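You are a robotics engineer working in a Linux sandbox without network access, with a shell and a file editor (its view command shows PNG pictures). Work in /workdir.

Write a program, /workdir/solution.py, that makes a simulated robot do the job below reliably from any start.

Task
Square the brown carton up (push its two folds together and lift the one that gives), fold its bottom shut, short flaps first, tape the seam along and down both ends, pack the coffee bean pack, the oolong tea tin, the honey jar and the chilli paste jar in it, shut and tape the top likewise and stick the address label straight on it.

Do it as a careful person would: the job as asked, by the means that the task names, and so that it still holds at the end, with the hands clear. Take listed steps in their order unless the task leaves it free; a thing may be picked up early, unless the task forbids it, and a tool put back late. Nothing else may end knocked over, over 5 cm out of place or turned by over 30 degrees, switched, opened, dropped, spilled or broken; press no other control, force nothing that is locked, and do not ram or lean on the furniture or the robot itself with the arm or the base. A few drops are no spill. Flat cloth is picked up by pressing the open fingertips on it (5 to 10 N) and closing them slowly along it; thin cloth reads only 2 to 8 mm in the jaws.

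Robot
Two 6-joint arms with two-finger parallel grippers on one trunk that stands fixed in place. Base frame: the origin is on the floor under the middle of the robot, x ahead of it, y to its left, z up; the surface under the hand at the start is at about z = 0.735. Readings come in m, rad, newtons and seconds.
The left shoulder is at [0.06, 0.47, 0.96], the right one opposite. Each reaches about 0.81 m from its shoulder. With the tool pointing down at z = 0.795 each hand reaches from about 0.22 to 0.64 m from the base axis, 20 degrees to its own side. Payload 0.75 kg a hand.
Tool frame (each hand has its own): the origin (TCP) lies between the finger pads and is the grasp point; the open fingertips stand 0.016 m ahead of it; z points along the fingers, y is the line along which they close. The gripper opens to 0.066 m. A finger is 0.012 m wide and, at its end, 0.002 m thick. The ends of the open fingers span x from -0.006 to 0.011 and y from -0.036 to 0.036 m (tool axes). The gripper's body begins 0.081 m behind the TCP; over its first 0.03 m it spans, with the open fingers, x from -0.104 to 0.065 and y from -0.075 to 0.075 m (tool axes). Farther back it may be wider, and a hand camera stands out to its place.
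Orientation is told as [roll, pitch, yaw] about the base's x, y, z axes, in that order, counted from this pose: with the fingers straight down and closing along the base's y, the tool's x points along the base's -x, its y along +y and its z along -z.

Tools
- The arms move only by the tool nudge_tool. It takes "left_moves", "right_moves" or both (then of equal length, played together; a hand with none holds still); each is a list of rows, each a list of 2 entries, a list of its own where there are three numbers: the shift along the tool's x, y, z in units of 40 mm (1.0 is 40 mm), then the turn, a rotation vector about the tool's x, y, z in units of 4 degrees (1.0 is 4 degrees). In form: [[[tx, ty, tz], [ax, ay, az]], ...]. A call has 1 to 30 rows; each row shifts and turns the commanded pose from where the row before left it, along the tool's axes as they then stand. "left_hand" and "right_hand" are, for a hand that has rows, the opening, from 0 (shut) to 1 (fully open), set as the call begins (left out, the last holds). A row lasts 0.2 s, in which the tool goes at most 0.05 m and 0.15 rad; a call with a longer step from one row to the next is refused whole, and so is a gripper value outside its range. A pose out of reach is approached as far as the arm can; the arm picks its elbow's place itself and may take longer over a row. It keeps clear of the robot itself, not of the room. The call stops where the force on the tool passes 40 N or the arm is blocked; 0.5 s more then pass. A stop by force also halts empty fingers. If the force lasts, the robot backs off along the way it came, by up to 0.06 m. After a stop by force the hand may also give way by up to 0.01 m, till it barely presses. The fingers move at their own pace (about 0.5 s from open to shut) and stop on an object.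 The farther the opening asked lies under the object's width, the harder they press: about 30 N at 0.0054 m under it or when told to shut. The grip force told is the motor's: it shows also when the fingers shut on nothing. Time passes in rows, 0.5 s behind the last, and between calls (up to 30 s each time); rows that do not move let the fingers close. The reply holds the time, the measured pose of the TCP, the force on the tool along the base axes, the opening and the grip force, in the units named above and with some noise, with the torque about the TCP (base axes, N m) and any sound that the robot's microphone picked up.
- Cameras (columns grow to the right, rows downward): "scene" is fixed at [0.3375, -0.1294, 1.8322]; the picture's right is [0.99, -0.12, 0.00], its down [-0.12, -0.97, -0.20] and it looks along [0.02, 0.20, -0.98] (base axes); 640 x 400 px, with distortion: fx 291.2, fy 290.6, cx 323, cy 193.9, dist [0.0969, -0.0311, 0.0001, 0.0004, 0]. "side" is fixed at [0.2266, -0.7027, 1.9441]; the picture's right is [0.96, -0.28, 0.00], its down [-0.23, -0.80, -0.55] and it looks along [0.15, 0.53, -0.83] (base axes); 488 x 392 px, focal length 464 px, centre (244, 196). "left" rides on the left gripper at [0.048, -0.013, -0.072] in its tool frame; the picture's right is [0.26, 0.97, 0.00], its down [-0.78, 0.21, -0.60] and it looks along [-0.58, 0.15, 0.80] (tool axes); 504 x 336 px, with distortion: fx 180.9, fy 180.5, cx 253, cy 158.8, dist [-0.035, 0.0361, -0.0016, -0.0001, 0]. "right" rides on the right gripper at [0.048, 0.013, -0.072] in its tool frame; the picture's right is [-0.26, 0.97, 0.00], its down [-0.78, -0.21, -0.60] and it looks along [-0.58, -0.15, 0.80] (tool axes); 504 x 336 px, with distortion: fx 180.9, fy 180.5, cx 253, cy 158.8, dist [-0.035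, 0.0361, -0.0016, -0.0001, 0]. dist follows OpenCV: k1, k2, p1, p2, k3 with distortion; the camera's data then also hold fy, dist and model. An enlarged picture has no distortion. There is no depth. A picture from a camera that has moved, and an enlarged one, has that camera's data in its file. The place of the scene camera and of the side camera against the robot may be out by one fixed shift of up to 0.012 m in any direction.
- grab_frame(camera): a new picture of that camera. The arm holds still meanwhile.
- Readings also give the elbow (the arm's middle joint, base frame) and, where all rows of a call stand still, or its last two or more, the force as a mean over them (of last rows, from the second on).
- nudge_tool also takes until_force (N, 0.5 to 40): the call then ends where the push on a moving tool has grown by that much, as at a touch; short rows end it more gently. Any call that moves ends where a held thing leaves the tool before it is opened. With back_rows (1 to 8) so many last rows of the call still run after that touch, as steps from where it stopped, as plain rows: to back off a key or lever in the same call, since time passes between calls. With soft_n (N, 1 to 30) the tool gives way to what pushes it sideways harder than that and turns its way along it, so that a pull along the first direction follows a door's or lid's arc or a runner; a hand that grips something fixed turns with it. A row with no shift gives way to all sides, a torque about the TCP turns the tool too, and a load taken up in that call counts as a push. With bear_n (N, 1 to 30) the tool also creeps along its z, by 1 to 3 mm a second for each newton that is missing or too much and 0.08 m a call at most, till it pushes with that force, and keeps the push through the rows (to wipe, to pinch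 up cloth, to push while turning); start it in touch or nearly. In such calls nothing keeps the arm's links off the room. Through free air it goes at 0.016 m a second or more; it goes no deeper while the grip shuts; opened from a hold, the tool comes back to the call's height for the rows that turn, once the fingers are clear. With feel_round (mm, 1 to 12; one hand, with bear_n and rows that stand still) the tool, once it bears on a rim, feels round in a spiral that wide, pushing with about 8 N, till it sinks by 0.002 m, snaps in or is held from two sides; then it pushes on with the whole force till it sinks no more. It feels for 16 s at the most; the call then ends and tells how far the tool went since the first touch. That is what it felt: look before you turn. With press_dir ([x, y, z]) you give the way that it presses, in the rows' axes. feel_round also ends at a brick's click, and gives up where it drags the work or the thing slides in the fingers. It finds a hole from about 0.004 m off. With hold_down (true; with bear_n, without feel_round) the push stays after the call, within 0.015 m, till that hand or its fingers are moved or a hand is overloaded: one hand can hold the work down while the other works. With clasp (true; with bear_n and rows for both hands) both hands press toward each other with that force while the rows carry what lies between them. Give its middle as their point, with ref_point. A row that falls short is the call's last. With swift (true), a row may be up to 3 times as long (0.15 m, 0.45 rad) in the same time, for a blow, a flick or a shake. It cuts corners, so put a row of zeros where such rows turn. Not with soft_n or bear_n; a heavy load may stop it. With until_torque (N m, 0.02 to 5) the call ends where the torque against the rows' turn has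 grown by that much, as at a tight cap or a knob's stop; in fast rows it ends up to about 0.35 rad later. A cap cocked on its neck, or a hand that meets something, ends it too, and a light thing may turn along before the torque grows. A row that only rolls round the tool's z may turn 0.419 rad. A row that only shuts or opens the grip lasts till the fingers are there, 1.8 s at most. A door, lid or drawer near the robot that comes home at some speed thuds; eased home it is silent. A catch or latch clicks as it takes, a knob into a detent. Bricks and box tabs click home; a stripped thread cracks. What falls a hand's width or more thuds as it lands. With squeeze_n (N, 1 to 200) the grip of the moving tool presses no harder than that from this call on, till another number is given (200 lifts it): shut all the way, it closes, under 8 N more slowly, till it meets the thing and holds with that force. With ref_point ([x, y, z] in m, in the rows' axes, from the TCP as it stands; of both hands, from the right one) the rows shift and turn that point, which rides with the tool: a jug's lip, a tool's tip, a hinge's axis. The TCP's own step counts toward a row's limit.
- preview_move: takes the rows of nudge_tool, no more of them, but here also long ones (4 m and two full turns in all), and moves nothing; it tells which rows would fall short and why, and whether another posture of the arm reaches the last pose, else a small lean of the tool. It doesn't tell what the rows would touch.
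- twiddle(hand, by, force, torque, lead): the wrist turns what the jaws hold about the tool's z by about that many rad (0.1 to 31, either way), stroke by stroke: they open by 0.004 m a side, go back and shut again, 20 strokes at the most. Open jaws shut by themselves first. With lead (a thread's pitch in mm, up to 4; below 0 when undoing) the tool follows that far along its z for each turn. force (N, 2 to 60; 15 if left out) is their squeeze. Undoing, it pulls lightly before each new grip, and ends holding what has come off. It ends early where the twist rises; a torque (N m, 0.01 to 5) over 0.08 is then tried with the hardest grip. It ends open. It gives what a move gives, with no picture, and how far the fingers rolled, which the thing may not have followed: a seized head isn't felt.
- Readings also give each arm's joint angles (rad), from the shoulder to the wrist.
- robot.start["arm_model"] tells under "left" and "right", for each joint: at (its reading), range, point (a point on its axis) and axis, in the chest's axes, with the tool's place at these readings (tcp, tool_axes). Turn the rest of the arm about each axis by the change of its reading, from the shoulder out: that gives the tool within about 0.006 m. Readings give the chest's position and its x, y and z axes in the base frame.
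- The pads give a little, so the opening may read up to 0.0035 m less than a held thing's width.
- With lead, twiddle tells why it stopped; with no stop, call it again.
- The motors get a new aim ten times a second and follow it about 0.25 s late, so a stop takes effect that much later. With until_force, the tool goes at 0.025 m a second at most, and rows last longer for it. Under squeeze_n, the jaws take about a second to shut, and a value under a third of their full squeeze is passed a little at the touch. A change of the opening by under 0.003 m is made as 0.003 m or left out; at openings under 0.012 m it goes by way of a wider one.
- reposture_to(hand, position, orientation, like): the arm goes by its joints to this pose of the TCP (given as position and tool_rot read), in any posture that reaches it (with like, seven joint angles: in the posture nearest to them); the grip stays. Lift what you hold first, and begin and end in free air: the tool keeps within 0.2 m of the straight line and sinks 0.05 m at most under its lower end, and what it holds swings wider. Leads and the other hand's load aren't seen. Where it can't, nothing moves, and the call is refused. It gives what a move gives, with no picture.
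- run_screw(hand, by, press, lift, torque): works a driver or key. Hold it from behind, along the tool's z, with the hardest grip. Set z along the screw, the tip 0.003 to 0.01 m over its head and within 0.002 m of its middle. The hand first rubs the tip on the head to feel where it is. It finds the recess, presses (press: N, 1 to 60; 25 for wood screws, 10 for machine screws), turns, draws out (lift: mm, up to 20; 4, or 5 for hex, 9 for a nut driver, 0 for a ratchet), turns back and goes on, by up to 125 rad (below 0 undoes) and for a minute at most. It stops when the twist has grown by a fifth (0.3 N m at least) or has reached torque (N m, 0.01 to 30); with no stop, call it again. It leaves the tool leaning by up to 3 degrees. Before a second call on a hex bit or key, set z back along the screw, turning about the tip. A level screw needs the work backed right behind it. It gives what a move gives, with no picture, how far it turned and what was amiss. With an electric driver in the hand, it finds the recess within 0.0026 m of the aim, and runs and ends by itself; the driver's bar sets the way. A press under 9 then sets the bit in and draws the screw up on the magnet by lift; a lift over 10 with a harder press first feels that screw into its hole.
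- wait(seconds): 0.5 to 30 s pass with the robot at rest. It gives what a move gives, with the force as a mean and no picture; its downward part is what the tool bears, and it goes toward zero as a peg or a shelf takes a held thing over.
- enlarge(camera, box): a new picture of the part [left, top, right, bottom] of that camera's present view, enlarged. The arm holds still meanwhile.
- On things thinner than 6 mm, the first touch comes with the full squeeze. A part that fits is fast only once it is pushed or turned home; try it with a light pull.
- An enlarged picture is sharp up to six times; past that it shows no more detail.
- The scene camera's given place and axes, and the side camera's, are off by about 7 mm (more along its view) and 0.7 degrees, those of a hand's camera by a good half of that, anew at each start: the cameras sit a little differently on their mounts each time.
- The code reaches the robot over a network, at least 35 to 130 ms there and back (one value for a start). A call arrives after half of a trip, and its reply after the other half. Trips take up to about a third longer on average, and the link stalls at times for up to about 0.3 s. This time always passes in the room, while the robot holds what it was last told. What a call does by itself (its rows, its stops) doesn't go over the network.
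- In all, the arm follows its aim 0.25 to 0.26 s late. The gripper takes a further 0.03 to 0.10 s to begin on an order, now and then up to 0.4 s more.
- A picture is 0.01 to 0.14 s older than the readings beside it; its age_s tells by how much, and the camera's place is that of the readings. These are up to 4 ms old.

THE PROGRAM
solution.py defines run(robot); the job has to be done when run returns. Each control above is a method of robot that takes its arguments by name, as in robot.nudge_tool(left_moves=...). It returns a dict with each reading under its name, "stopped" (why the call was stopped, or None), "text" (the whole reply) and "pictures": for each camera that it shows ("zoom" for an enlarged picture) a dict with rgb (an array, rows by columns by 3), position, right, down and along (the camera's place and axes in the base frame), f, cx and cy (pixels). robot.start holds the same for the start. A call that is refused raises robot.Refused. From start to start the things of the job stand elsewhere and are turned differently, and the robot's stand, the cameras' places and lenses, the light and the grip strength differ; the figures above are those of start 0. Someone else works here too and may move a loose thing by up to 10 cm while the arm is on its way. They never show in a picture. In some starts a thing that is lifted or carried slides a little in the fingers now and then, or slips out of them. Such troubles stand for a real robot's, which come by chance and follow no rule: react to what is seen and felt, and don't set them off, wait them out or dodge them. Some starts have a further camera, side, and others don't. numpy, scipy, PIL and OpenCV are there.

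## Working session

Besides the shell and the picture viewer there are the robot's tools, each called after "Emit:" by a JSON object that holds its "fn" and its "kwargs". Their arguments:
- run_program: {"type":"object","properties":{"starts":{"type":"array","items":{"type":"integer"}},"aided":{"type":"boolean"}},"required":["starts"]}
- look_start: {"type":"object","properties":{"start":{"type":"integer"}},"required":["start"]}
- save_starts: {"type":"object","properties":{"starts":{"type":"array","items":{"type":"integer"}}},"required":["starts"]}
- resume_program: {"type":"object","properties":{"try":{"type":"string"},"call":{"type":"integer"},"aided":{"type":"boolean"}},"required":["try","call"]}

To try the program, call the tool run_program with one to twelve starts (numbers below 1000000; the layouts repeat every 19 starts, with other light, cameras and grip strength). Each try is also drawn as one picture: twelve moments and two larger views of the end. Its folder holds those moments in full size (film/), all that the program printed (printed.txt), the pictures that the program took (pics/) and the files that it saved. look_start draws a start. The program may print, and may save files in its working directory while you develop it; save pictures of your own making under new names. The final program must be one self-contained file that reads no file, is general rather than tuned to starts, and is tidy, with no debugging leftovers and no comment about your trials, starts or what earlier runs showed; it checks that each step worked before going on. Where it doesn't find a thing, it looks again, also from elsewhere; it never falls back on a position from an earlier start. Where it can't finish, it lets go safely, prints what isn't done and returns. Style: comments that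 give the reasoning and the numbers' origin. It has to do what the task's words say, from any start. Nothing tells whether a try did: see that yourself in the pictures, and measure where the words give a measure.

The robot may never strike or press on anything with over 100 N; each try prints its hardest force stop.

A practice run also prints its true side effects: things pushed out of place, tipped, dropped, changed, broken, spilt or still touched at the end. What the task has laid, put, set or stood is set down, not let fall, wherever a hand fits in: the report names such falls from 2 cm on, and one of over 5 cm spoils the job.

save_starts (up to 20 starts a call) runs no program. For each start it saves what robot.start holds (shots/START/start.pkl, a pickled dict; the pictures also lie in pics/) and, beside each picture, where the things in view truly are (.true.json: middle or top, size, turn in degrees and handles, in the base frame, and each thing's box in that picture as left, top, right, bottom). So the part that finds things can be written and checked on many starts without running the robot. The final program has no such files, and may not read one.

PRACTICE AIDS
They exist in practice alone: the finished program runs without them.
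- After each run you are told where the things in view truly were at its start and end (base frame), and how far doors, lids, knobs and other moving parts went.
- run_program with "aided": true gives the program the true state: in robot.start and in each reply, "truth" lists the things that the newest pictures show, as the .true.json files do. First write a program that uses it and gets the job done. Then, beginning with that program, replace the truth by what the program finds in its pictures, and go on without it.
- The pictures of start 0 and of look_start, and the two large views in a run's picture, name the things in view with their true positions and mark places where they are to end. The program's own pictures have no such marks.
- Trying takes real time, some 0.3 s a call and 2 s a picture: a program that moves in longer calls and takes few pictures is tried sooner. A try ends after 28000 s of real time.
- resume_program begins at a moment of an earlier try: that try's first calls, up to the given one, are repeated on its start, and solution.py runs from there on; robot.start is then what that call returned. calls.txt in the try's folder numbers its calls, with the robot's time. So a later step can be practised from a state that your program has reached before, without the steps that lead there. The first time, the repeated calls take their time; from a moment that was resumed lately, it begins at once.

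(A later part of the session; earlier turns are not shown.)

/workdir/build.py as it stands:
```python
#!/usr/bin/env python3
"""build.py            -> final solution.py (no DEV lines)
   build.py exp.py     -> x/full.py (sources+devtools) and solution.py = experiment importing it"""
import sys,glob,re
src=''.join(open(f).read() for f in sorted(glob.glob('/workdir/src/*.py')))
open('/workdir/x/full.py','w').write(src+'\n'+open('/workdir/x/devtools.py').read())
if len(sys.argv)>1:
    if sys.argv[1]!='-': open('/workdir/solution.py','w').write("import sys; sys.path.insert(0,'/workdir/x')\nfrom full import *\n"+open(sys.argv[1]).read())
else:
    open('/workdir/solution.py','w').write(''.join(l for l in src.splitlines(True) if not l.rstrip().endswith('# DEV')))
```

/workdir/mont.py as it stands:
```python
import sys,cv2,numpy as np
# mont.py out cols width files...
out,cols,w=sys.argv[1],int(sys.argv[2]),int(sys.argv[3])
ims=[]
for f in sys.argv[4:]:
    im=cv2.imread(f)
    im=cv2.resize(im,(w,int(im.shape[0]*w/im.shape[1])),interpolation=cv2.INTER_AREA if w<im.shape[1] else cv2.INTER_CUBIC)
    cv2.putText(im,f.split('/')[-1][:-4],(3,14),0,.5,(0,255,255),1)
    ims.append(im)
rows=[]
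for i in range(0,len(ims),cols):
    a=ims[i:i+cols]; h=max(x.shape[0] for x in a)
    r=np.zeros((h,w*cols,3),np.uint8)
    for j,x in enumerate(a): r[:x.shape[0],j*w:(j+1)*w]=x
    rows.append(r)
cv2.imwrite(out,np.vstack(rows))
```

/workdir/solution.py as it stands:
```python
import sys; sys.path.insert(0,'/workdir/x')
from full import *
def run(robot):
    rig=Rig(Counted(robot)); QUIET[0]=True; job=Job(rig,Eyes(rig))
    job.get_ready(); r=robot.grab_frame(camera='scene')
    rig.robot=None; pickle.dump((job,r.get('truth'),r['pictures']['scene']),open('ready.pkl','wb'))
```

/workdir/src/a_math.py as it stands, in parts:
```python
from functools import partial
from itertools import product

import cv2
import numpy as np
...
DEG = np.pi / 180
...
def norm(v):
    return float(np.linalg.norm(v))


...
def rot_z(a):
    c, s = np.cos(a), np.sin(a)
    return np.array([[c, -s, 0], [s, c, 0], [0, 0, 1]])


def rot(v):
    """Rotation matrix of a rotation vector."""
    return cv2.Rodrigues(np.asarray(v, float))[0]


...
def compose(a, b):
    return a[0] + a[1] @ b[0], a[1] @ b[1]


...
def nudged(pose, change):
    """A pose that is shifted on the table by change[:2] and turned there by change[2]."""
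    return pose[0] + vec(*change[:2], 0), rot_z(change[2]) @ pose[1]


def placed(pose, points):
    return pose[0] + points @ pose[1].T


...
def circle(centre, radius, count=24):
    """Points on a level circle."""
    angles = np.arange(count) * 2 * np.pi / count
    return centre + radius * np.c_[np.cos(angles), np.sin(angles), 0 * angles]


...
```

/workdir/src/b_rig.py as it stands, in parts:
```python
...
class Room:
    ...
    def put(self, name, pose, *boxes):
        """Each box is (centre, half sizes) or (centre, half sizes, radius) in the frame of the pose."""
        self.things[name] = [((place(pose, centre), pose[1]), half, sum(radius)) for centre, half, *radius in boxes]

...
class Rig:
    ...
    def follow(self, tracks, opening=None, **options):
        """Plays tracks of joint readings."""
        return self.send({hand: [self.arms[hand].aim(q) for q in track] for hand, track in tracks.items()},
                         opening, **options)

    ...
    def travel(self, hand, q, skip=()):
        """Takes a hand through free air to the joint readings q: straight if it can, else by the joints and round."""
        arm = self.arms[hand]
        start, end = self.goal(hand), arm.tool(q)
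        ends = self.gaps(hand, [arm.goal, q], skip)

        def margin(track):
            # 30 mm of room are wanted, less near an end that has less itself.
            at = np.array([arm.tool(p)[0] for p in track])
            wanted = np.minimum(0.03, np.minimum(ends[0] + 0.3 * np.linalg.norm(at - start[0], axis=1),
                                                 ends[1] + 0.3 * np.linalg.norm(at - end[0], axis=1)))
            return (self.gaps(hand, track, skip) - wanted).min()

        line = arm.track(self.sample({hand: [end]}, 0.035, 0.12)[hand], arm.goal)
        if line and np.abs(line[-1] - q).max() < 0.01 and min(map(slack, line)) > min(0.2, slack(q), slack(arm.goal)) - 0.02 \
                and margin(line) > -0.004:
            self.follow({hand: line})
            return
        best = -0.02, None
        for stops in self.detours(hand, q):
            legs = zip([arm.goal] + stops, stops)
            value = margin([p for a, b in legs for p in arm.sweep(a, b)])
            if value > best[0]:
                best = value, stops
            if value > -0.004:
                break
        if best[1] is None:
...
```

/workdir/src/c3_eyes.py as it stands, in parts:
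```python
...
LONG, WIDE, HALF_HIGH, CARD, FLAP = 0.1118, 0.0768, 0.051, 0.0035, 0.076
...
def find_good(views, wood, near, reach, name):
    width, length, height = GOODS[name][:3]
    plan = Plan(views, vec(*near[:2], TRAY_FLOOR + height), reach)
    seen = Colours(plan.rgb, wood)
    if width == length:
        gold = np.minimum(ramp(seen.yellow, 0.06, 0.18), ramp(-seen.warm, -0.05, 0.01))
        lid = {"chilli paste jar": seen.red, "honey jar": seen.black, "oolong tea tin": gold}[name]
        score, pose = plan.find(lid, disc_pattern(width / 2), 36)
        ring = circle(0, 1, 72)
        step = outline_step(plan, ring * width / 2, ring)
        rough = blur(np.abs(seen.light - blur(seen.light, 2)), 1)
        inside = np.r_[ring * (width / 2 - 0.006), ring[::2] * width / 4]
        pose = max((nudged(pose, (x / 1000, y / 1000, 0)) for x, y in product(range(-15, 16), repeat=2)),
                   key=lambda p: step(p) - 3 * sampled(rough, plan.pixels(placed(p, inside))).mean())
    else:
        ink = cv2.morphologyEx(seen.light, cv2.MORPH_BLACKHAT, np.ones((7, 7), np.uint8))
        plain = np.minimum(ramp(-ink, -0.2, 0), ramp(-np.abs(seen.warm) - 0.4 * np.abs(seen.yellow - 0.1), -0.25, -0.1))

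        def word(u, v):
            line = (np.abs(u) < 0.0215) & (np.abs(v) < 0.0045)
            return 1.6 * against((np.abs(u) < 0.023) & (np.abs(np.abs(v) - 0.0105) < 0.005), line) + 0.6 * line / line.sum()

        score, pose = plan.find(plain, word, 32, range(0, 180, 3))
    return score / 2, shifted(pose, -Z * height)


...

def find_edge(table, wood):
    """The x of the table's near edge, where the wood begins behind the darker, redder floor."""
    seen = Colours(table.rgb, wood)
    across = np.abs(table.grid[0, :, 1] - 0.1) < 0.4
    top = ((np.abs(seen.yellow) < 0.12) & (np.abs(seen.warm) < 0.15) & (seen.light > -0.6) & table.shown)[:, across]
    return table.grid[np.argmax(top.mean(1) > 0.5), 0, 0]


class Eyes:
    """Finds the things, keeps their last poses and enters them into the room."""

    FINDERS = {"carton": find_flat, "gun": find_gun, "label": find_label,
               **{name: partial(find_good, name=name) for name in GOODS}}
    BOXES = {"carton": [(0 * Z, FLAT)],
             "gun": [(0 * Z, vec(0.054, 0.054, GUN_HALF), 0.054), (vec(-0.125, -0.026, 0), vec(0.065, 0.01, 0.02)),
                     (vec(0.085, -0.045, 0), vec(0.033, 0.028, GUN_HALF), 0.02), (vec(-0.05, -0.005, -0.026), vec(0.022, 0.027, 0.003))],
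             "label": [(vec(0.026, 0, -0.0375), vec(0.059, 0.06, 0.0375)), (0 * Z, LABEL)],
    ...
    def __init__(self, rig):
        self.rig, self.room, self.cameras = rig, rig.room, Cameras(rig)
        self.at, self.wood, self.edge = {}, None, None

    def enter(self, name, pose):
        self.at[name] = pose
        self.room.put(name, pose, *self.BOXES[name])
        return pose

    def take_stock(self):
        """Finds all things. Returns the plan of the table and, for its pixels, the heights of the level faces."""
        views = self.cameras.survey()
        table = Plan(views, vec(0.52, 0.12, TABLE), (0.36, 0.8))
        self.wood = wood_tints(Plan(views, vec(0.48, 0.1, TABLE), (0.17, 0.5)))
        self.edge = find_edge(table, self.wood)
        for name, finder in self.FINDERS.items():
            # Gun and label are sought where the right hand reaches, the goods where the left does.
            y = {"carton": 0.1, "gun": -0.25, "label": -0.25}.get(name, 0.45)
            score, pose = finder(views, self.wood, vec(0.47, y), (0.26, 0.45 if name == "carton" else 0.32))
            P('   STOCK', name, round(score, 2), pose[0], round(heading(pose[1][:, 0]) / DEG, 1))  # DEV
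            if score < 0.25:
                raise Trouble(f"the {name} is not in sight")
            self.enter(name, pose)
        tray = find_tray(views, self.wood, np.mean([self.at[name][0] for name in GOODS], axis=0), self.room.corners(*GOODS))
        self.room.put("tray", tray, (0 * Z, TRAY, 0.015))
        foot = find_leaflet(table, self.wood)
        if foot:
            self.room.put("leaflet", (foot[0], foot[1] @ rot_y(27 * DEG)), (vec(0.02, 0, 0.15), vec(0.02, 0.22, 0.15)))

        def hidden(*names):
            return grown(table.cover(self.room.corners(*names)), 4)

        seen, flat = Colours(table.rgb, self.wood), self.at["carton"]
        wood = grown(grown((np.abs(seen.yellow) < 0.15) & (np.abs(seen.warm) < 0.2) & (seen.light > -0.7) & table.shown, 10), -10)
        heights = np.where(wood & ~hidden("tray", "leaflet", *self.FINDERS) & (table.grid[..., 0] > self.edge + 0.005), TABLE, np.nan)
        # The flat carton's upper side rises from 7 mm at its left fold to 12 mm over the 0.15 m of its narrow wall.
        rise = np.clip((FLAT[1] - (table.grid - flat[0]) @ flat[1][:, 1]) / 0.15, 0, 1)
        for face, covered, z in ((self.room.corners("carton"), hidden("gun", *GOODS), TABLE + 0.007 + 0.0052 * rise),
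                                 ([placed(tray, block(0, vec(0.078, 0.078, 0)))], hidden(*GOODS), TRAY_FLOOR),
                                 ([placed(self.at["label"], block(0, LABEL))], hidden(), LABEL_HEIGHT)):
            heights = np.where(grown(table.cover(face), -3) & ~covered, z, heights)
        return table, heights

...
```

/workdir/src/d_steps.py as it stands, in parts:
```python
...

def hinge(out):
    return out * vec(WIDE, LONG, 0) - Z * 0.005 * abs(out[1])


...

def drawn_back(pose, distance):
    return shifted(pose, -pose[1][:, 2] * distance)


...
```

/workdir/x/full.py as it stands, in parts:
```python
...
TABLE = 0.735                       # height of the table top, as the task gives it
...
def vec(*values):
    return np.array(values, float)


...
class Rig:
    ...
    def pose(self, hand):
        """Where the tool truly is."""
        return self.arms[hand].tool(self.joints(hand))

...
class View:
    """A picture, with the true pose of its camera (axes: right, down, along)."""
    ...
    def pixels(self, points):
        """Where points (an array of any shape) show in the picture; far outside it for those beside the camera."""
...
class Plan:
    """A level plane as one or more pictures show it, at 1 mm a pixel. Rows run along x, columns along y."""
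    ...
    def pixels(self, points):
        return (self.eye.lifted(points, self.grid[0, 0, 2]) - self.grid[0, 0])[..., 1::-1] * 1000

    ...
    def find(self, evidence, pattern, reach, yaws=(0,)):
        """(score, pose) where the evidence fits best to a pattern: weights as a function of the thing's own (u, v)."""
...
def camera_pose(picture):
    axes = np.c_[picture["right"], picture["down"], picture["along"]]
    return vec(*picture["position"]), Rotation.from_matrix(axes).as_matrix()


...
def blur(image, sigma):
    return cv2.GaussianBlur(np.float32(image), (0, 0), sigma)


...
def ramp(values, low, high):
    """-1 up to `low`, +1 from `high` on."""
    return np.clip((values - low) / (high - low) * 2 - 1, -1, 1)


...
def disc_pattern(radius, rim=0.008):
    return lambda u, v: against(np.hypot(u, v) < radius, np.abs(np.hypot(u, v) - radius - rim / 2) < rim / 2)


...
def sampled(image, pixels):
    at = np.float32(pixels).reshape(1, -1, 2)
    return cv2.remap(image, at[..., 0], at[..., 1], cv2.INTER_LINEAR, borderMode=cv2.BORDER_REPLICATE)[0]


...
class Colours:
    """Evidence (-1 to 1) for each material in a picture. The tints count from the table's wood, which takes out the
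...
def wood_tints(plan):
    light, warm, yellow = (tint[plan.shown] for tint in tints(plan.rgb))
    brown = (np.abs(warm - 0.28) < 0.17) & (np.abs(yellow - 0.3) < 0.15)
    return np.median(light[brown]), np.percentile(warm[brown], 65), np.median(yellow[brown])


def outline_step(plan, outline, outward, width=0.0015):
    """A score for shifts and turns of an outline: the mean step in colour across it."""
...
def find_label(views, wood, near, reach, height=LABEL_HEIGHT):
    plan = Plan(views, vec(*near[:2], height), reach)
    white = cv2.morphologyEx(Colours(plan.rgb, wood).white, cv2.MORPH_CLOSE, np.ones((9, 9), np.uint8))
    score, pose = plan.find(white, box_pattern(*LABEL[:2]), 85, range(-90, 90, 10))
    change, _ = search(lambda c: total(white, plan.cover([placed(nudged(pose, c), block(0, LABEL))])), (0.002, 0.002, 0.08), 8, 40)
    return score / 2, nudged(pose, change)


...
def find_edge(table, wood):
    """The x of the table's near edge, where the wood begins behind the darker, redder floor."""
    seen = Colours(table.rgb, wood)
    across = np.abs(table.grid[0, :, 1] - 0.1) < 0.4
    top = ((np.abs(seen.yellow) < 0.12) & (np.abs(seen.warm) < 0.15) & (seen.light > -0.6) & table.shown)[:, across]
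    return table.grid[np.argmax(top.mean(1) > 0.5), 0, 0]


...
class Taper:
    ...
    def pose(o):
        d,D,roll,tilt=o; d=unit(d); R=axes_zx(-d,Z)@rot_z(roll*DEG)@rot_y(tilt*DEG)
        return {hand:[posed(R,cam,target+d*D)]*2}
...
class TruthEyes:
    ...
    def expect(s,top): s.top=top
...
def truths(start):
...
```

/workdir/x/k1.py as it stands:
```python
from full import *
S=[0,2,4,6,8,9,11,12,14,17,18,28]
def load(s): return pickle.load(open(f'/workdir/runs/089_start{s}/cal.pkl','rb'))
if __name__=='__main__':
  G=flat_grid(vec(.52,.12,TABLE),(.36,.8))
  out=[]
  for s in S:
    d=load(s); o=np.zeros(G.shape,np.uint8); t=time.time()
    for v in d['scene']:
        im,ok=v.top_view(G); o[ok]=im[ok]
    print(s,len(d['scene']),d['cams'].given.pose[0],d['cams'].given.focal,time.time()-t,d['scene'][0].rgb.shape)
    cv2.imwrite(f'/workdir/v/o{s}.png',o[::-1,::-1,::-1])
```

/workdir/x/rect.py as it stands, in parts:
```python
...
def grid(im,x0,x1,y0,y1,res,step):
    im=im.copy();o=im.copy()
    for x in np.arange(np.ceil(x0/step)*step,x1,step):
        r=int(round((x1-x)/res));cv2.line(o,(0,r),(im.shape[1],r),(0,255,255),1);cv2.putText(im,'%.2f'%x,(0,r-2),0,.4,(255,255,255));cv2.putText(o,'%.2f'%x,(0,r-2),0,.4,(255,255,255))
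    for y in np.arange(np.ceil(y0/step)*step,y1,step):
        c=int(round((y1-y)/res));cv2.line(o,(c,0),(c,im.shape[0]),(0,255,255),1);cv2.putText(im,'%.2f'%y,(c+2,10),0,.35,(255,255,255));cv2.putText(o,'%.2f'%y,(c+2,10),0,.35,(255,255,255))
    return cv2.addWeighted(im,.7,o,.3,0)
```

View /workdir/v/m.png

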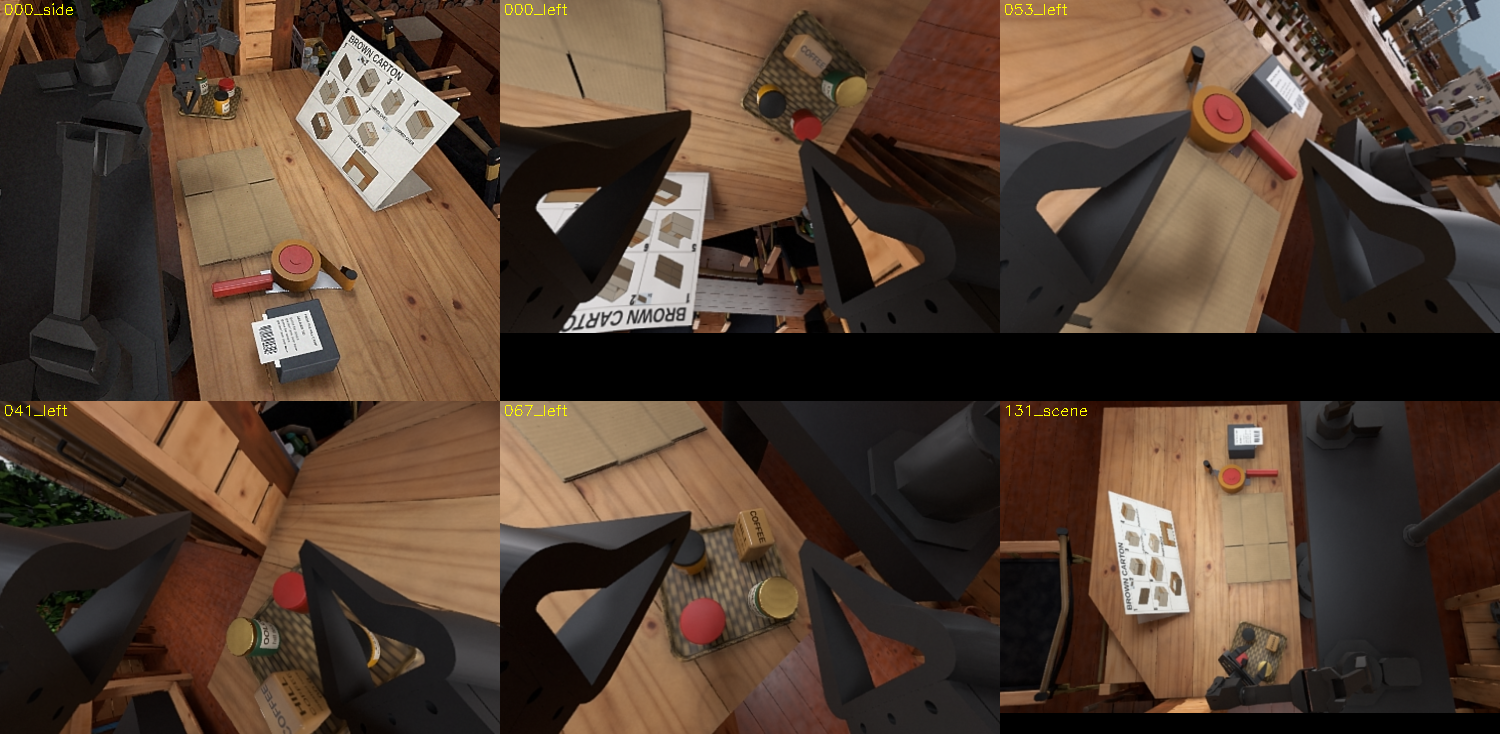

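```bash
cd /workdir
cat > x/k12.py <<'E'
from k1 import *
import glob
def pic(f):
    d=json.load(open(f[:-4]+'.json')); d['rgb']=cv2.imread(f)[:,:,::-1].copy(); return d
def views(s):
    "survey views of any of the starts of runs 089/090"
    if s in S: return load(s)['scene']
    fs=sorted(glob.glob(f'/workdir/runs/090_start{s}/pics/0[01]*_zoom.png'))
    return [View(p,camera_pose(p)) for p in map(pic,fs)]
ALL=sorted(S+[1,3,5,7,10,13,15,16])
if __name__=='__main__':
  ims=[]
  for s in ALL:
    V=views(s); table=Plan(V,vec(.52,.12,TABLE),(.36,.8)); wood=wood_tints(Plan(V,vec(.48,.1,TABLE),(.17,.5))); edge=find_edge(table,wood)
    seen=Colours(table.rgb,wood); rows=(table.grid[:,0,0]>edge+.01)&(table.grid[:,0,0]<edge+.2)
    top=((np.abs(seen.yellow)<.12)&(np.abs(seen.warm)<.15)&(seen.light>-.6)&table.shown)[rows].mean(0)
    i=np.nonzero(top>.3)[0].max(); left=table.grid[0,i,1]; j=np.nonzero(top>.3)[0].min()
    lab=find_label(V,wood,vec(.47,-.25),(.26,.32))[1][0]
    print(s,'edge %.3f left %.3f right %.3f'%(edge,left,table.grid[0,j,1]),'label',lab[:2],'cam-corner',np.round(V[0].pose[0]-vec(edge,left,0),2))
    p=Plan(V,vec(edge+.25,left+.05,TABLE),(.3,.25)); im=p.rgb[::-1,::-1,::-1].copy()
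    for k in range(0,601,100): cv2.line(im,(0,k+50),(500,k+50),(0,255,0),1); cv2.line(im,(k,0),(k,600),(0,255,0),1)
    c=p.pixels(V[0].pose[0]*vec(1,1,0)+Z*TABLE); cv2.imwrite(f'/tmp/p{s}.png',im)
E
cd x && python3 k12.py && cd .. && python3 mont.py v/m.png 5 330 /tmp/p{0,1,2,3,4,5,9,11,14,15}.png
```

```text
0 edge 0.285 left 0.594 right -0.573 label [ 0.4611 -0.3931] cam-corner [ 0.05 -0.72  1.83]
1 edge 0.213 left 0.547 right -0.625 label [ 0.3846 -0.452 ] cam-corner [ 0.18 -0.14  2.13]
2 edge 0.270 left 0.627 right -0.586 label [ 0.444 -0.392] cam-corner [-0.16 -0.68  1.77]
3 edge 0.220 left 0.533 right -0.673 label [ 0.3964 -0.471 ] cam-corner [-0.11 -0.52  1.77]
4 edge 0.211 left 0.568 right -0.642 label [ 0.386 -0.443] cam-corner [-0.05 -0.59  1.79]
5 edge 0.286 left 0.603 right -0.596 label [ 0.4591 -0.3977] cam-corner [-0.06 -0.54  1.82]
6 edge 0.278 left 0.754 right -0.451 label [ 0.4544 -0.2529] cam-corner [-0.07 -0.67  1.89]
7 edge 0.237 left 0.646 right -0.549 label [ 0.4069 -0.3493] cam-corner [-0.22 -0.68  1.81]
8 edge 0.214 left 0.703 right -0.494 label [ 0.3843 -0.2969] cam-corner [-0.27 -0.59  2.14]
9 edge 0.337 left 0.540 right -0.680 label [ 0.5178 -0.4788] cam-corner [-0.05 -0.35  1.8 ]
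10 edge 0.257 left 0.691 right -0.501 label [ 0.4325 -0.3015] cam-corner [-0.09 -0.45  1.85]
11 edge 0.315 left 0.523 right -0.677 label [ 0.482  -0.4739] cam-corner [-0.07 -0.24  1.81]
12 edge 0.296 left 0.613 right -0.483 label [ 0.4743 -0.279 ] cam-corner [-0.29 -0.19  2.12]
13 edge 0.227 left 0.772 right -0.435 label [ 0.397  -0.2366] cam-corner [-0.02 -0.62  1.81]
14 edge 0.249 left 0.609 right -0.582 label [ 0.4199 -0.3852] cam-corner [-0.05 -0.29  1.81]
15 edge 0.288 left 0.689 right -0.516 label [ 0.462  -0.3159] cam-corner [-0.09 -0.44  1.74]
16 edge 0.262 left 0.661 right -0.530 label [ 0.4354 -0.3331] cam-corner [-0.02 -0.51  1.78]
17 edge 0.262 left 0.606 right -0.605 label [ 0.4391 -0.4028] cam-corner [ 0.21 -0.53  1.85]
18 edge 0.237 left 0.695 right -0.493 label [ 0.4125 -0.3045] cam-corner [ 0.02 -0.64  1.8 ]
28 edge 0.317 left 0.537 right -0.628 label [ 0.497  -0.4666] cam-corner [ 0.23 -0.64  1.83]
```

View /workdir/v/m.png

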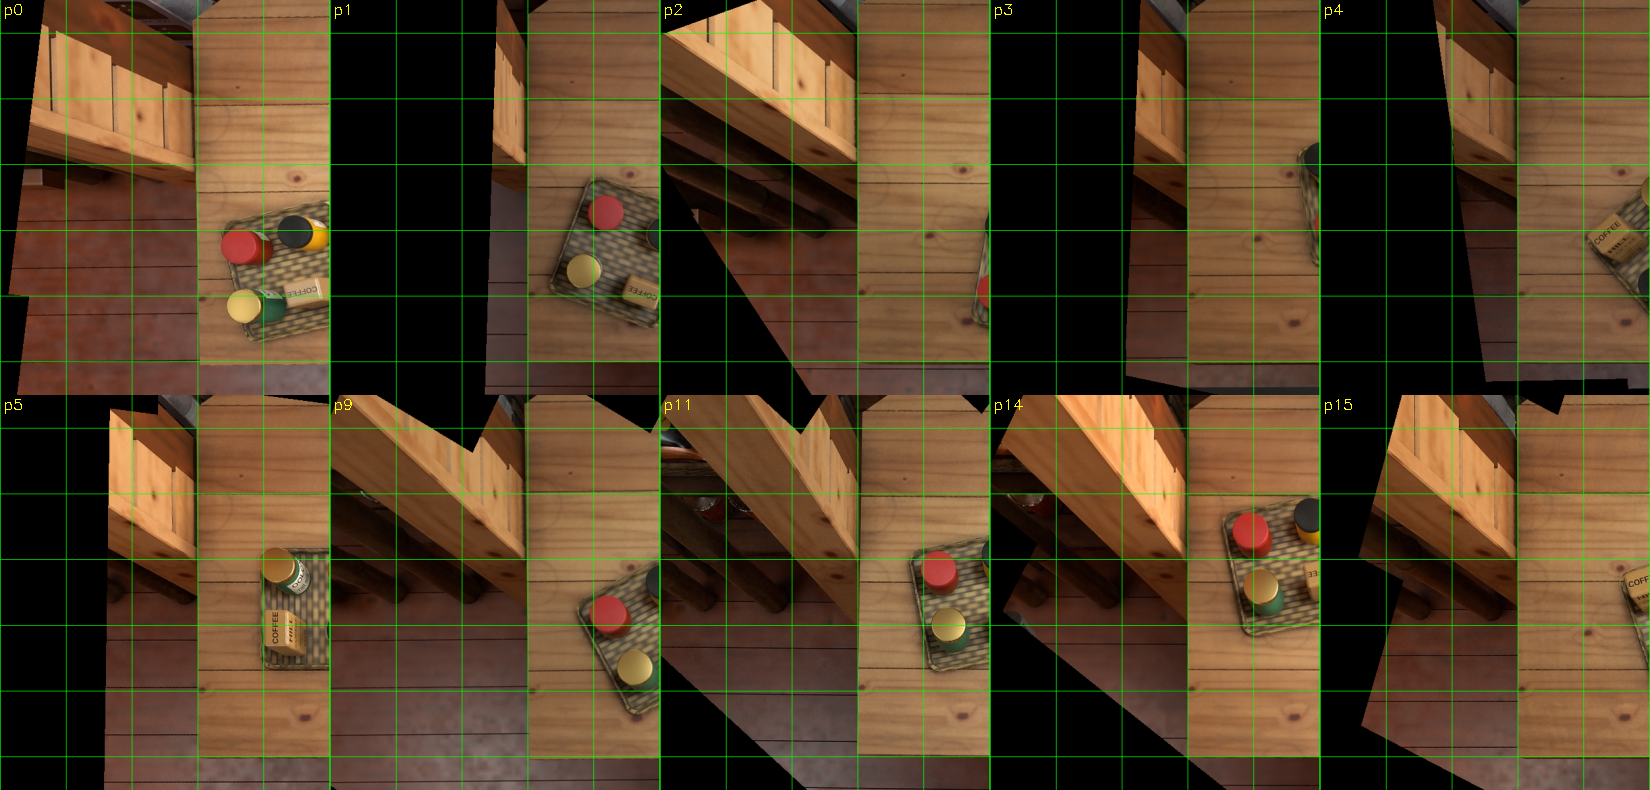

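```bash
cd /workdir
cat > x/k13.py <<'E'
from k12 import *
ims=[]
for s in ALL:
    V=views(s); wood=wood_tints(Plan(V,vec(.48,.1,TABLE),(.17,.5))); t=truths(s)['oolong tea tin']['centre']
    plan=Plan(V,vec(t[0],t[1],TRAY_FLOOR+.072),(.07,.07)); seen=Colours(plan.rgb,wood)
    ring=circle(0,1,72); step=outline_step(plan,ring*.025,ring); rough=blur(np.abs(seen.light-blur(seen.light,2)),1); inside=np.r_[ring*.019,ring[::2]*.0125]
    p0=(plan.grid[70,70],np.eye(3))
    pose=max((nudged(p0,(x/1000,y/1000,0)) for x,y in product(range(-24,25,2),repeat=2)),key=lambda p:step(p)-3*sampled(rough,plan.pixels(placed(p,inside))).mean())
    a=plan.pixels(placed(pose,inside)); b=plan.pixels(placed(pose,ring*.031))
    print(s,'step %.2f'%step(pose),' '.join('%s %.2f/%.2f'%(n,np.median(sampled(v,a)),np.median(sampled(v,b))) for n,v in (('light',seen.light),('warm',seen.warm),('yel',seen.yellow),('rough10',rough*10))))
    ims.append(cv2.resize(plan.rgb[::-1,::-1,::-1],None,fx=1.2,fy=1.2))
cv2.imwrite('/workdir/v/m.png',np.vstack([np.hstack(ims[i:i+7]+[ims[0]*0]*(7-len(ims[i:i+7]))) for i in (0,7,14)]))
E
cd x && python3 k13.py
```

```text
0 step 0.79 light 0.12/-0.50 warm -0.07/-0.07 yel 0.25/0.05 rough10 0.15/0.29
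1 step 0.84 light -0.12/-0.48 warm -0.05/-0.13 yel 0.25/-0.09 rough10 0.08/0.57
2 step 0.79 light -0.16/-0.31 warm -0.02/-0.09 yel 0.23/0.03 rough10 0.05/0.59
3 step 0.83 light 0.00/-0.33 warm -0.07/-0.09 yel 0.20/0.05 rough10 0.06/0.60
4 step 0.80 light -0.17/-0.35 warm -0.03/-0.11 yel 0.24/-0.00 rough10 0.07/0.67
5 step 0.89 light -0.32/-0.23 warm 0.12/0.02 yel 0.37/0.07 rough10 0.06/0.41
6 step 0.79 light -0.02/-0.35 warm -0.05/-0.06 yel 0.25/0.05 rough10 0.07/0.65
7 step 0.86 light -0.51/-0.26 warm 0.20/-0.01 yel 0.41/0.07 rough10 0.09/0.40
8 step 0.84 light 0.07/-0.53 warm -0.07/-0.08 yel 0.23/-0.01 rough10 0.12/0.77
9 step 0.88 light -0.06/-0.44 warm -0.05/-0.11 yel 0.26/0.04 rough10 0.05/0.55
10 step 0.78 light -0.18/-0.53 warm -0.01/-0.05 yel 0.26/0.04 rough10 0.08/0.80
11 step 0.84 light -0.14/-0.48 warm -0.04/-0.12 yel 0.25/0.00 rough10 0.08/0.58
12 step 0.86 light -0.16/-0.40 warm 0.00/-0.05 yel 0.24/0.05 rough10 0.06/0.71
13 step 0.78 light -0.33/-0.52 warm 0.03/-0.07 yel 0.26/0.01 rough10 0.04/0.62
14 step 0.65 light -0.36/-0.49 warm 0.07/-0.06 yel 0.30/0.05 rough10 0.03/0.63
15 step 0.90 light -0.05/-0.36 warm -0.06/-0.09 yel 0.23/0.04 rough10 0.09/0.75
16 step 0.77 light -0.32/-0.30 warm 0.03/-0.07 yel 0.26/0.02 rough10 0.07/0.59
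17 step 0.86 light -0.13/-0.57 warm -0.06/-0.10 yel 0.25/0.03 rough10 0.04/0.45
18 step 0.53 light -0.60/-0.21 warm -0.02/-0.01 yel 0.06/0.10 rough10 0.53/0.63
28 step 0.98 light 0.38/-0.28 warm -0.10/-0.12 yel 0.22/-0.01 rough10 0.12/0.31
```

View /workdir/v/m.png

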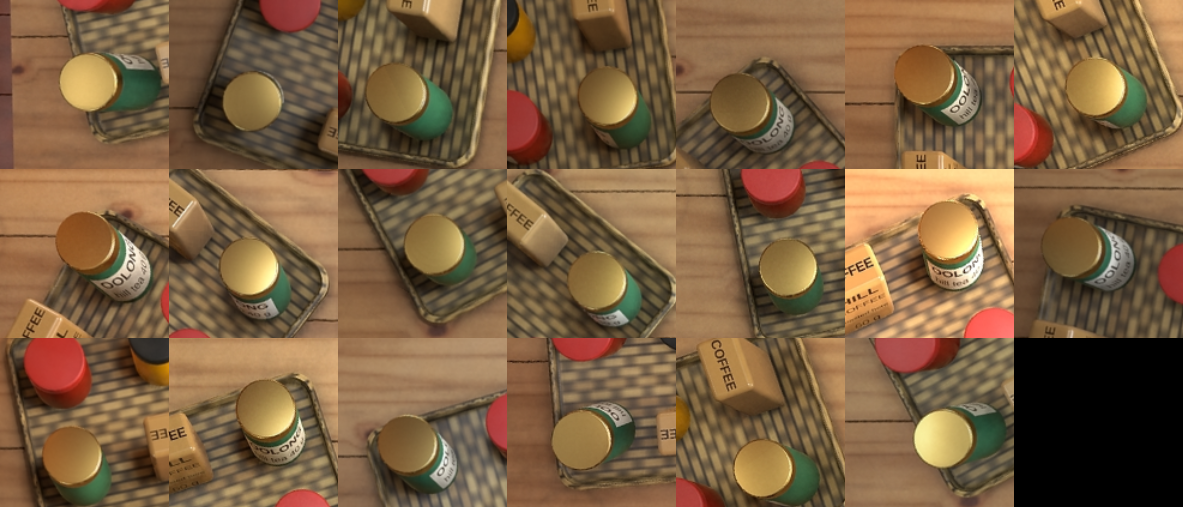

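```bash
cd /workdir && python3 - <<'E'
s=open('src/c3_eyes.py').read()
s=s.replace("""        gold = np.minimum(ramp(seen.yellow, 0.06, 0.18), ramp(-seen.warm, -0.05, 0.01))
        lid = {"chilli paste jar": seen.red, "honey jar": seen.black, "oolong tea tin": gold}[name]
        score, pose = plan.find(lid, disc_pattern(width / 2), 36)
        ring = circle(0, 1, 72)
        step = outline_step(plan, ring * width / 2, ring)
        rough = blur(np.abs(seen.light - blur(seen.light, 2)), 1)
""","""        rough = blur(np.abs(seen.light - blur(seen.light, 2)), 1)
        # The metal lid is pale or brown by what it mirrors, but keeps yellowness - 0.6 warmth between 0.24 and 0.3.
        gold = np.min([ramp(-np.abs(seen.yellow - 0.6 * seen.warm - 0.29), -0.17, -0.08),
                       ramp(-np.abs(seen.warm - 0.04), -0.3, -0.2), ramp(-rough, -0.06, -0.03)], axis=0)
        lid = {"chilli paste jar": seen.red, "honey jar": seen.black, "oolong tea tin": gold}[name]
        score, pose = plan.find(lid, disc_pattern(width / 2), 36)
        ring = circle(0, 1, 72)
        step = outline_step(plan, ring * width / 2, ring)
""")
open('src/c3_eyes.py','w').write(s)
E
./build.py - ; cat > x/k14.py <<'E'
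from k12 import *
for s in ALL:
    V=views(s); wood=wood_tints(Plan(V,vec(.48,.1,TABLE),(.17,.5))); T=truths(s); out=[]
    for n in ['oolong tea tin']:
        sc,p=find_good(V,wood,vec(.47,.45),(.26,.32),n); out.append('%s %.2f %s'%(n[:4],sc,np.round((p[0]-T[n]['centre'])[:2]*1000)))
        # runner-up
        import full; f0=Plan.find
        def f(self,ev,*a,**k):
            ev=ev.copy(); ev[np.linalg.norm(self.grid[...,:2]-p[0][:2],axis=-1)<.04]=-1; return f0(self,ev,*a,**k)
        Plan.find=f; out.append('2nd %.2f'%find_good(V,wood,vec(.47,.45),(.26,.32),n)[0]); Plan.find=f0
    print(s,*out,end=' | ')
E
cd x; python3 k14.py
```

```text
0 oolo 0.65 [ 3. -4.] 2nd 0.07 | 1 oolo 0.69 [-16.   1.] 2nd 0.11 | 2 oolo 0.78 [-7. 22.] 2nd 0.26 | 3 oolo 0.74 [ -9. -12.] 2nd 0.31 | 4 oolo 0.75 [-15.  17.] 2nd 0.36 | 5 oolo 0.77 [8. 4.] 2nd 0.26 | 6 oolo 0.73 [-1.  4.] 2nd 0.28 | 7 oolo 0.68 [11. -1.] 2nd 0.30 | 8 oolo 0.69 [-10.   4.] 2nd 0.19 | 9 oolo 0.78 [  8. -10.] 2nd 0.20 | 10 oolo 0.75 [-23.  -4.] 2nd 0.23 | 11 oolo 0.71 [-10. -22.] 2nd 0.13 | 12 oolo 0.69 [ 20. -16.] 2nd 0.33 | 13 oolo 0.82 [ 6. 23.] 2nd 0.16 | 14 oolo 0.77 [-27.  11.] 2nd 0.27 | 15 oolo 0.72 [ 12. -10.] 2nd 0.41 | 16 oolo 0.73 [-18.  13.] 2nd 0.24 | 17 oolo 0.71 [-15.   8.] 2nd 0.18 | 18 oolo 0.69 [-37.  -2.] 2nd 0.24 | 28 oolo 0.64 [-14. -12.] 2nd 0.10 | 
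```

```bash
cd /workdir && cat runs/088_start7/solution.py | tail -n +3; cat runs/088_start7/log.txt | cut -c1-200 | tail -22; cat runs/085_start7/solution.py | tail -n +3; cat runs/081_start7/solution.py | tail -n +3
```

```text
def lab(rig,tag,cams=('side',)):
    p=vec(.395,.04,.85)
    for c in cams: snap(rig,p,.09,c,show=False)
    t=rig.robot.truth.get('address label'); P('   LABEL',tag,t and (t['centre'],t['yaw'],t['tilt'],t['foot_top_z']),rig.width('right'),[np.round(rig.miss(h)*1000) for h in HANDS],rig.force('left'))
def run(robot):
    job,rig,eyes=devjob(robot,'087_start7','over')
    def at(dip,roll,p,head=0):
        z=rot_z(head*DEG)@rot_y(dip*DEG)@X
        return posed(axes_zy(z,roll*Z),POINT,p)
    top=eyes.top
    tgt=place(top,vec(-.034,-.044,CARD))
    rig.move({'right':at(42,1,tgt+Z*.019,90)},step=.006); lab(rig,'laid',('left',))
    def tip(y,z,roll,x=-.034,dip=60): return tip_at(top,aimed(-90,dip,roll),vec(x,y,CARD+z))
    roll,r=job.begin((1,-1),lambda ro:{'left':[tip(.05,.03,ro),tip(.05,-.008,ro),tip(0,-.008,ro)]},'press',0,('carton','right'))
    job.play(r,1,2,step=.006); lab(rig,'pressed'); job.play(r,2,step=.006); lab(rig,'stroked',('side','left'))
    rig.grip({'right':.012}); lab(rig,'opened',('side','left')); ckj(job,'opened')
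    rig.move({'right':drawn_back(rig.goal('right'),.02)},step=.004); lab(rig,'back',('side','left'))
    rig.move({'right':drawn_back(rig.goal('right'),.06)},step=.01); lab(rig,'back',('side','left'))
    rig.move({'right':shifted(rig.goal('right'),vec(0,-.08,.03))})
    rig.move({'left':tip(-.05,-.008,roll)},step=.006); lab(rig,'stroked',('side','left'))
    rig.move({'left':tip(-.03,.05,roll)},step=.01); lab(rig,'off',('side','left'))
    job.park(*HANDS); lab(rig,'end',('side','scene')); ckj(job,'done')
   LABEL laid ([0.394, 0.049, 0.853], 0.6, 2, [0.84, 0.867]) 0.0 [array([-4., -0., -0.]), array([-0., -0.,  0.])] [-1.6  2.4  1. ]
   CHOICE press 1.0 1
   LABEL pressed ([0.394, 0.049, 0.852], -0.4, 0, [0.84, 0.865]) 0.0 [array([-0.,  1.,  7.]), array([ 1., -1., -2.])] [-5.8  7.9 12.6]
   LABEL stroked ([0.399, 0.0451, 0.853], -0.4, 0, [0.84, 0.865]) 0.0 [array([7., 6., 7.]), array([ 5., -5., -2.])] [-0.7 14.1 12.6]
   LABEL opened ([0.399, 0.0441, 0.851], -0.4, 0, [0.84, 0.862]) 0.0122 [array([4., 2., 7.]), array([ 2., -2., -2.])] [-0.1  4.   7.8]
CK opened 661
   LABEL back ([0.3991, 0.0401, 0.841], -0.4, 0, [0.84, 0.842]) 0.0122 [array([4., 2., 7.]), array([ 1.,  0., -0.])] [-1.3  4.1  6.4]
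   LABEL back ([0.3991, 0.0401, 0.841], -0.4, 0, [0.84, 0.842]) 0.0122 [array([4., 1., 7.]), array([ 1.,  0., -1.])] [-1.   4.5  7.6]
   LABEL stroked ([0.3993, 0.0171, 0.841], 1.6, 0, [0.84, 0.842]) 0.0122 [array([2., 1., 7.]), array([ 0., -1., -1.])] [-2.8  6.3  5.7]
   LABEL off ([0.3993, 0.0171, 0.841], 1.6, 0, [0.84, 0.842]) 0.0122 [array([-1.,  2., -1.]), array([-0., -1., -1.])] [ 3.3 -3.5 -1.2]
   CHOICE park 1.0 0
   CHOICE park 1.0 0
   LABEL end ([0.3993, 0.0171, 0.841], 1.6, 0, [0.84, 0.842]) 0.0122 [array([3., 1., 4.]), array([2., 6., 0.])] [-1.8 -1.  -1.5]
CK done 678
def run(robot):
    job,rig,eyes=devjob(robot,'083_start7','packed')
    for k in [k for k in rig.room.boxes if k[:4] in('wall','flap') or k in GOODS]: del rig.room.boxes[k]
    job.bend_long(-26,9); eyes.note('9')
    job.fold_short(-50); eyes.note('short rest'); ckj(job,'short')
    job.fold_long(); eyes.note('long rest'); ckj(job,'long')
    to=vec(.43,.055,.838),np.eye(3)
    if DRY: eyes.top=to
    job.shove(to,.05); eyes.note('shoved'); ckj(job,'shoved')
    job.hold(); eyes.note('held'); job.take_gun(); ckj(job,'gun')
    job.strip(); eyes.note('strip'); job.return_gun(); ckj(job,'strip1')
    job.turn_round(to); eyes.note('turned'); job.shove(to,CARD); ckj(job,'turned')
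    job.hold(); eyes.note('held'); job.take_gun(); job.strip(); eyes.note('strip'); job.return_gun(); job.park(*HANDS); eyes.note('end'); snap(rig,eyes.top[0],.15,show=False); ckj(job,'taped')
def run(robot):
    job,rig,eyes=devjob(robot,'075_start7','taped')
    job.lay_down(vec(.47,.02,0)); eyes.expect((vec(.47-.051,.02,.8135),rot_y(-np.pi/2))); ckj(job,'laid')
    job.stand_up(.841,.36); eyes.expect((vec(.36,.02,.841),np.eye(3))); eyes.note('up'); ckj(job,'up')
    job.carry((vec(.41,.02,.841),np.eye(3)),-70); eyes.expect((vec(.41,.02,.841),np.eye(3))); eyes.note('short out'); ckj(job,'short out')
    job.splay_long(-70); eyes.note('open'); ckj(job,'open')
```

```bash
cd /workdir && cp -r src /workdir/x/src_090 && python3 - <<'E'
import re
# ---------------- rig: travel checks its stops
s=open('src/b_rig.py').read()
s=s.replace('''        """Takes a hand through free air to the joint readings q: straight if it can, else by the joints and round."""
        arm = self.arms[hand]
        start, end''','''        """Takes a hand through free air to the joint readings q: straight if it can, else by the joints and round."""
        arm = self.arms[hand]
        start, end''')
s=s.replace('''                and margin(line) > -0.004:
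            self.follow({hand: line})
            return
''','''                and margin(line) > -0.004 and self.follow({hand: line}):
            return
''')
open('src/b_rig.py','w').write(s)

s=open('src/c3_eyes.py').read()
s=s.replace('''def find_edge(table, wood):
    """The x of the table's near edge, where the wood begins behind the darker, redder floor."""
    seen = Colours(table.rgb, wood)
    across = np.abs(table.grid[0, :, 1] - 0.1) < 0.4
    top = ((np.abs(seen.yellow) < 0.12) & (np.abs(seen.warm) < 0.15) & (seen.light > -0.6) & table.shown)[:, across]
    return table.grid[np.argmax(top.mean(1) > 0.5), 0, 0]
''','''def find_corner(table, wood):
    """The table's near left corner, where the wood begins beside the darker, redder floor."""
    seen = Colours(table.rgb, wood)
    top = (np.abs(seen.yellow) < 0.12) & (np.abs(seen.warm) < 0.15) & (seen.light > -0.6) & table.shown
    row = np.argmax(top[:, np.abs(table.grid[0, :, 1] - 0.1) < 0.4].mean(1) > 0.5)
    return table.grid[row, np.nonzero(top[row + 10:row + 200].mean(0) > 0.3)[0].max(initial=0)]
''')
i=s.index('class Eyes:')
eyes=s[i:]; open('src/c3_eyes.py','w').write(s[:i].rstrip()+'\n')
eyes=eyes.replace('''self.at, self.wood, self.edge = {}, None, None''','''self.at, self.wood, self.corner, self.carton = {}, None, None, None''')
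eyes=eyes.replace('''        self.edge = find_edge(table, self.wood)
''','''        self.corner = find_corner(table, self.wood)
        # The end of a wooden wall abuts on the table's left side, from 0.29 m behind that corner.
        self.room.put("wall", (self.corner, np.eye(3)), (vec(0.48, 0.25, 0.5), vec(0.2, 0.255, 1)))
''').replace('self.edge + 0.005','self.corner[0] + 0.005').replace("if score < 0.25:","if score < 0.35:")
eyes=eyes.replace('''    def enter(self, name, pose):
        self.at[name] = pose
''','''    def expect(self, **changes):
        """Notes what a step should have made of the carton."""
        self.carton = self.carton._replace(**changes)
        self.room.things["carton"] = self.carton.boxes()
        return self.carton.top

    def enter(self, name, pose):
        self.at[name] = pose
''')
open('src/c5_eyes.py','w').write('\n\n'+eyes)
s=open('src/a_math.py').read()
s=s.replace("from functools import partial\nfrom itertools import product\n","from functools import partial\nfrom itertools import product\nfrom typing import NamedTuple\n")
open('src/a_math.py','w').write(s)
E
cat > src/c4_carton.py <<'E'


# -------------------------------------------------------------------- carton
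# The carton's frame lies in the middle of the hinges of the long flaps that are worked on: z out of that end, y along
# the seam, to the left. A flap is named by the axis that points out of its wall; its angle (degrees) counts inward.

OUTS = (X, -X, Y, -Y)


def hinge(out):
    return out * vec(WIDE, LONG, 0) - Z * 0.005 * abs(out[1])      # the short flaps' hinges lie 5 mm lower


def on_flap(out, angle, r, off=0.005):
    """The point r from a flap's hinge and `off` out of its middle plane."""
    c, s = np.cos(angle * DEG), np.sin(angle * DEG)
    return hinge(out) + (Z * c - out * s) * r + (Z * s + out * c) * off


def with_flap(out, angle, pose):
    """A pose that has turned with a flap by the angle."""
    turn = rot(np.cross(out, Z) * angle * DEG)
    return hinge(out) + turn @ (pose[0] - hinge(out)), turn @ pose[1]


class Carton(NamedTuple):
    top: tuple                  # the pose of its frame
    skew: float = 0             # by how many degrees the short walls lean, their +x ends to the right
    upper: tuple = (0,) * 4     # the flaps' angles at that end, in the order of OUTS
    lower: tuple = (0,) * 4     # and at the other end

    def panels(self):
        """The four walls, the upper flaps and the lower ones: (pose in the carton's frame, half sizes) of each."""
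        walls, upper, lower = [], [], []
        lean, mirror = rot_z(-self.skew * DEG), np.diag([1, 1, -1])
        for out, up, low in zip(OUTS, self.upper, self.lower):
            foot, axes = (lean @ out * WIDE, np.eye(3)) if out[0] else (out * LONG, lean)
            half = np.abs(out) * CARD / 2 + (Y * LONG if out[0] else X * WIDE)
            high = HALF_HIGH + hinge(out)[2]
            walls.append(((foot - Z * HALF_HIGH, axes), half + Z * high))
            for flaps, angle, end in ((upper, up, np.eye(3)), (lower, low, mirror)):
                turned = end @ axes @ rot(np.cross(out, Z) * angle * DEG) @ end
                centre = foot - Z * HALF_HIGH + end @ Z * high + turned @ end @ Z * FLAP / 2
                flaps.append(((centre, turned), half - 0.002 * (half > CARD) + Z * FLAP / 2))
        return walls + upper + lower

    def boxes(self):
        return [(compose(self.top, pose), half, 0) for pose, half in self.panels()]
E
python3 - <<'E'
s=open('/workdir/src/d_steps.py').read()
a=s.index('def hinge(out):'); b=s.index('def drawn_back')
s=s[:a]+s[b:]
open('/workdir/src/d_steps.py','w').write(s)
E
```

```text
(no output)
```

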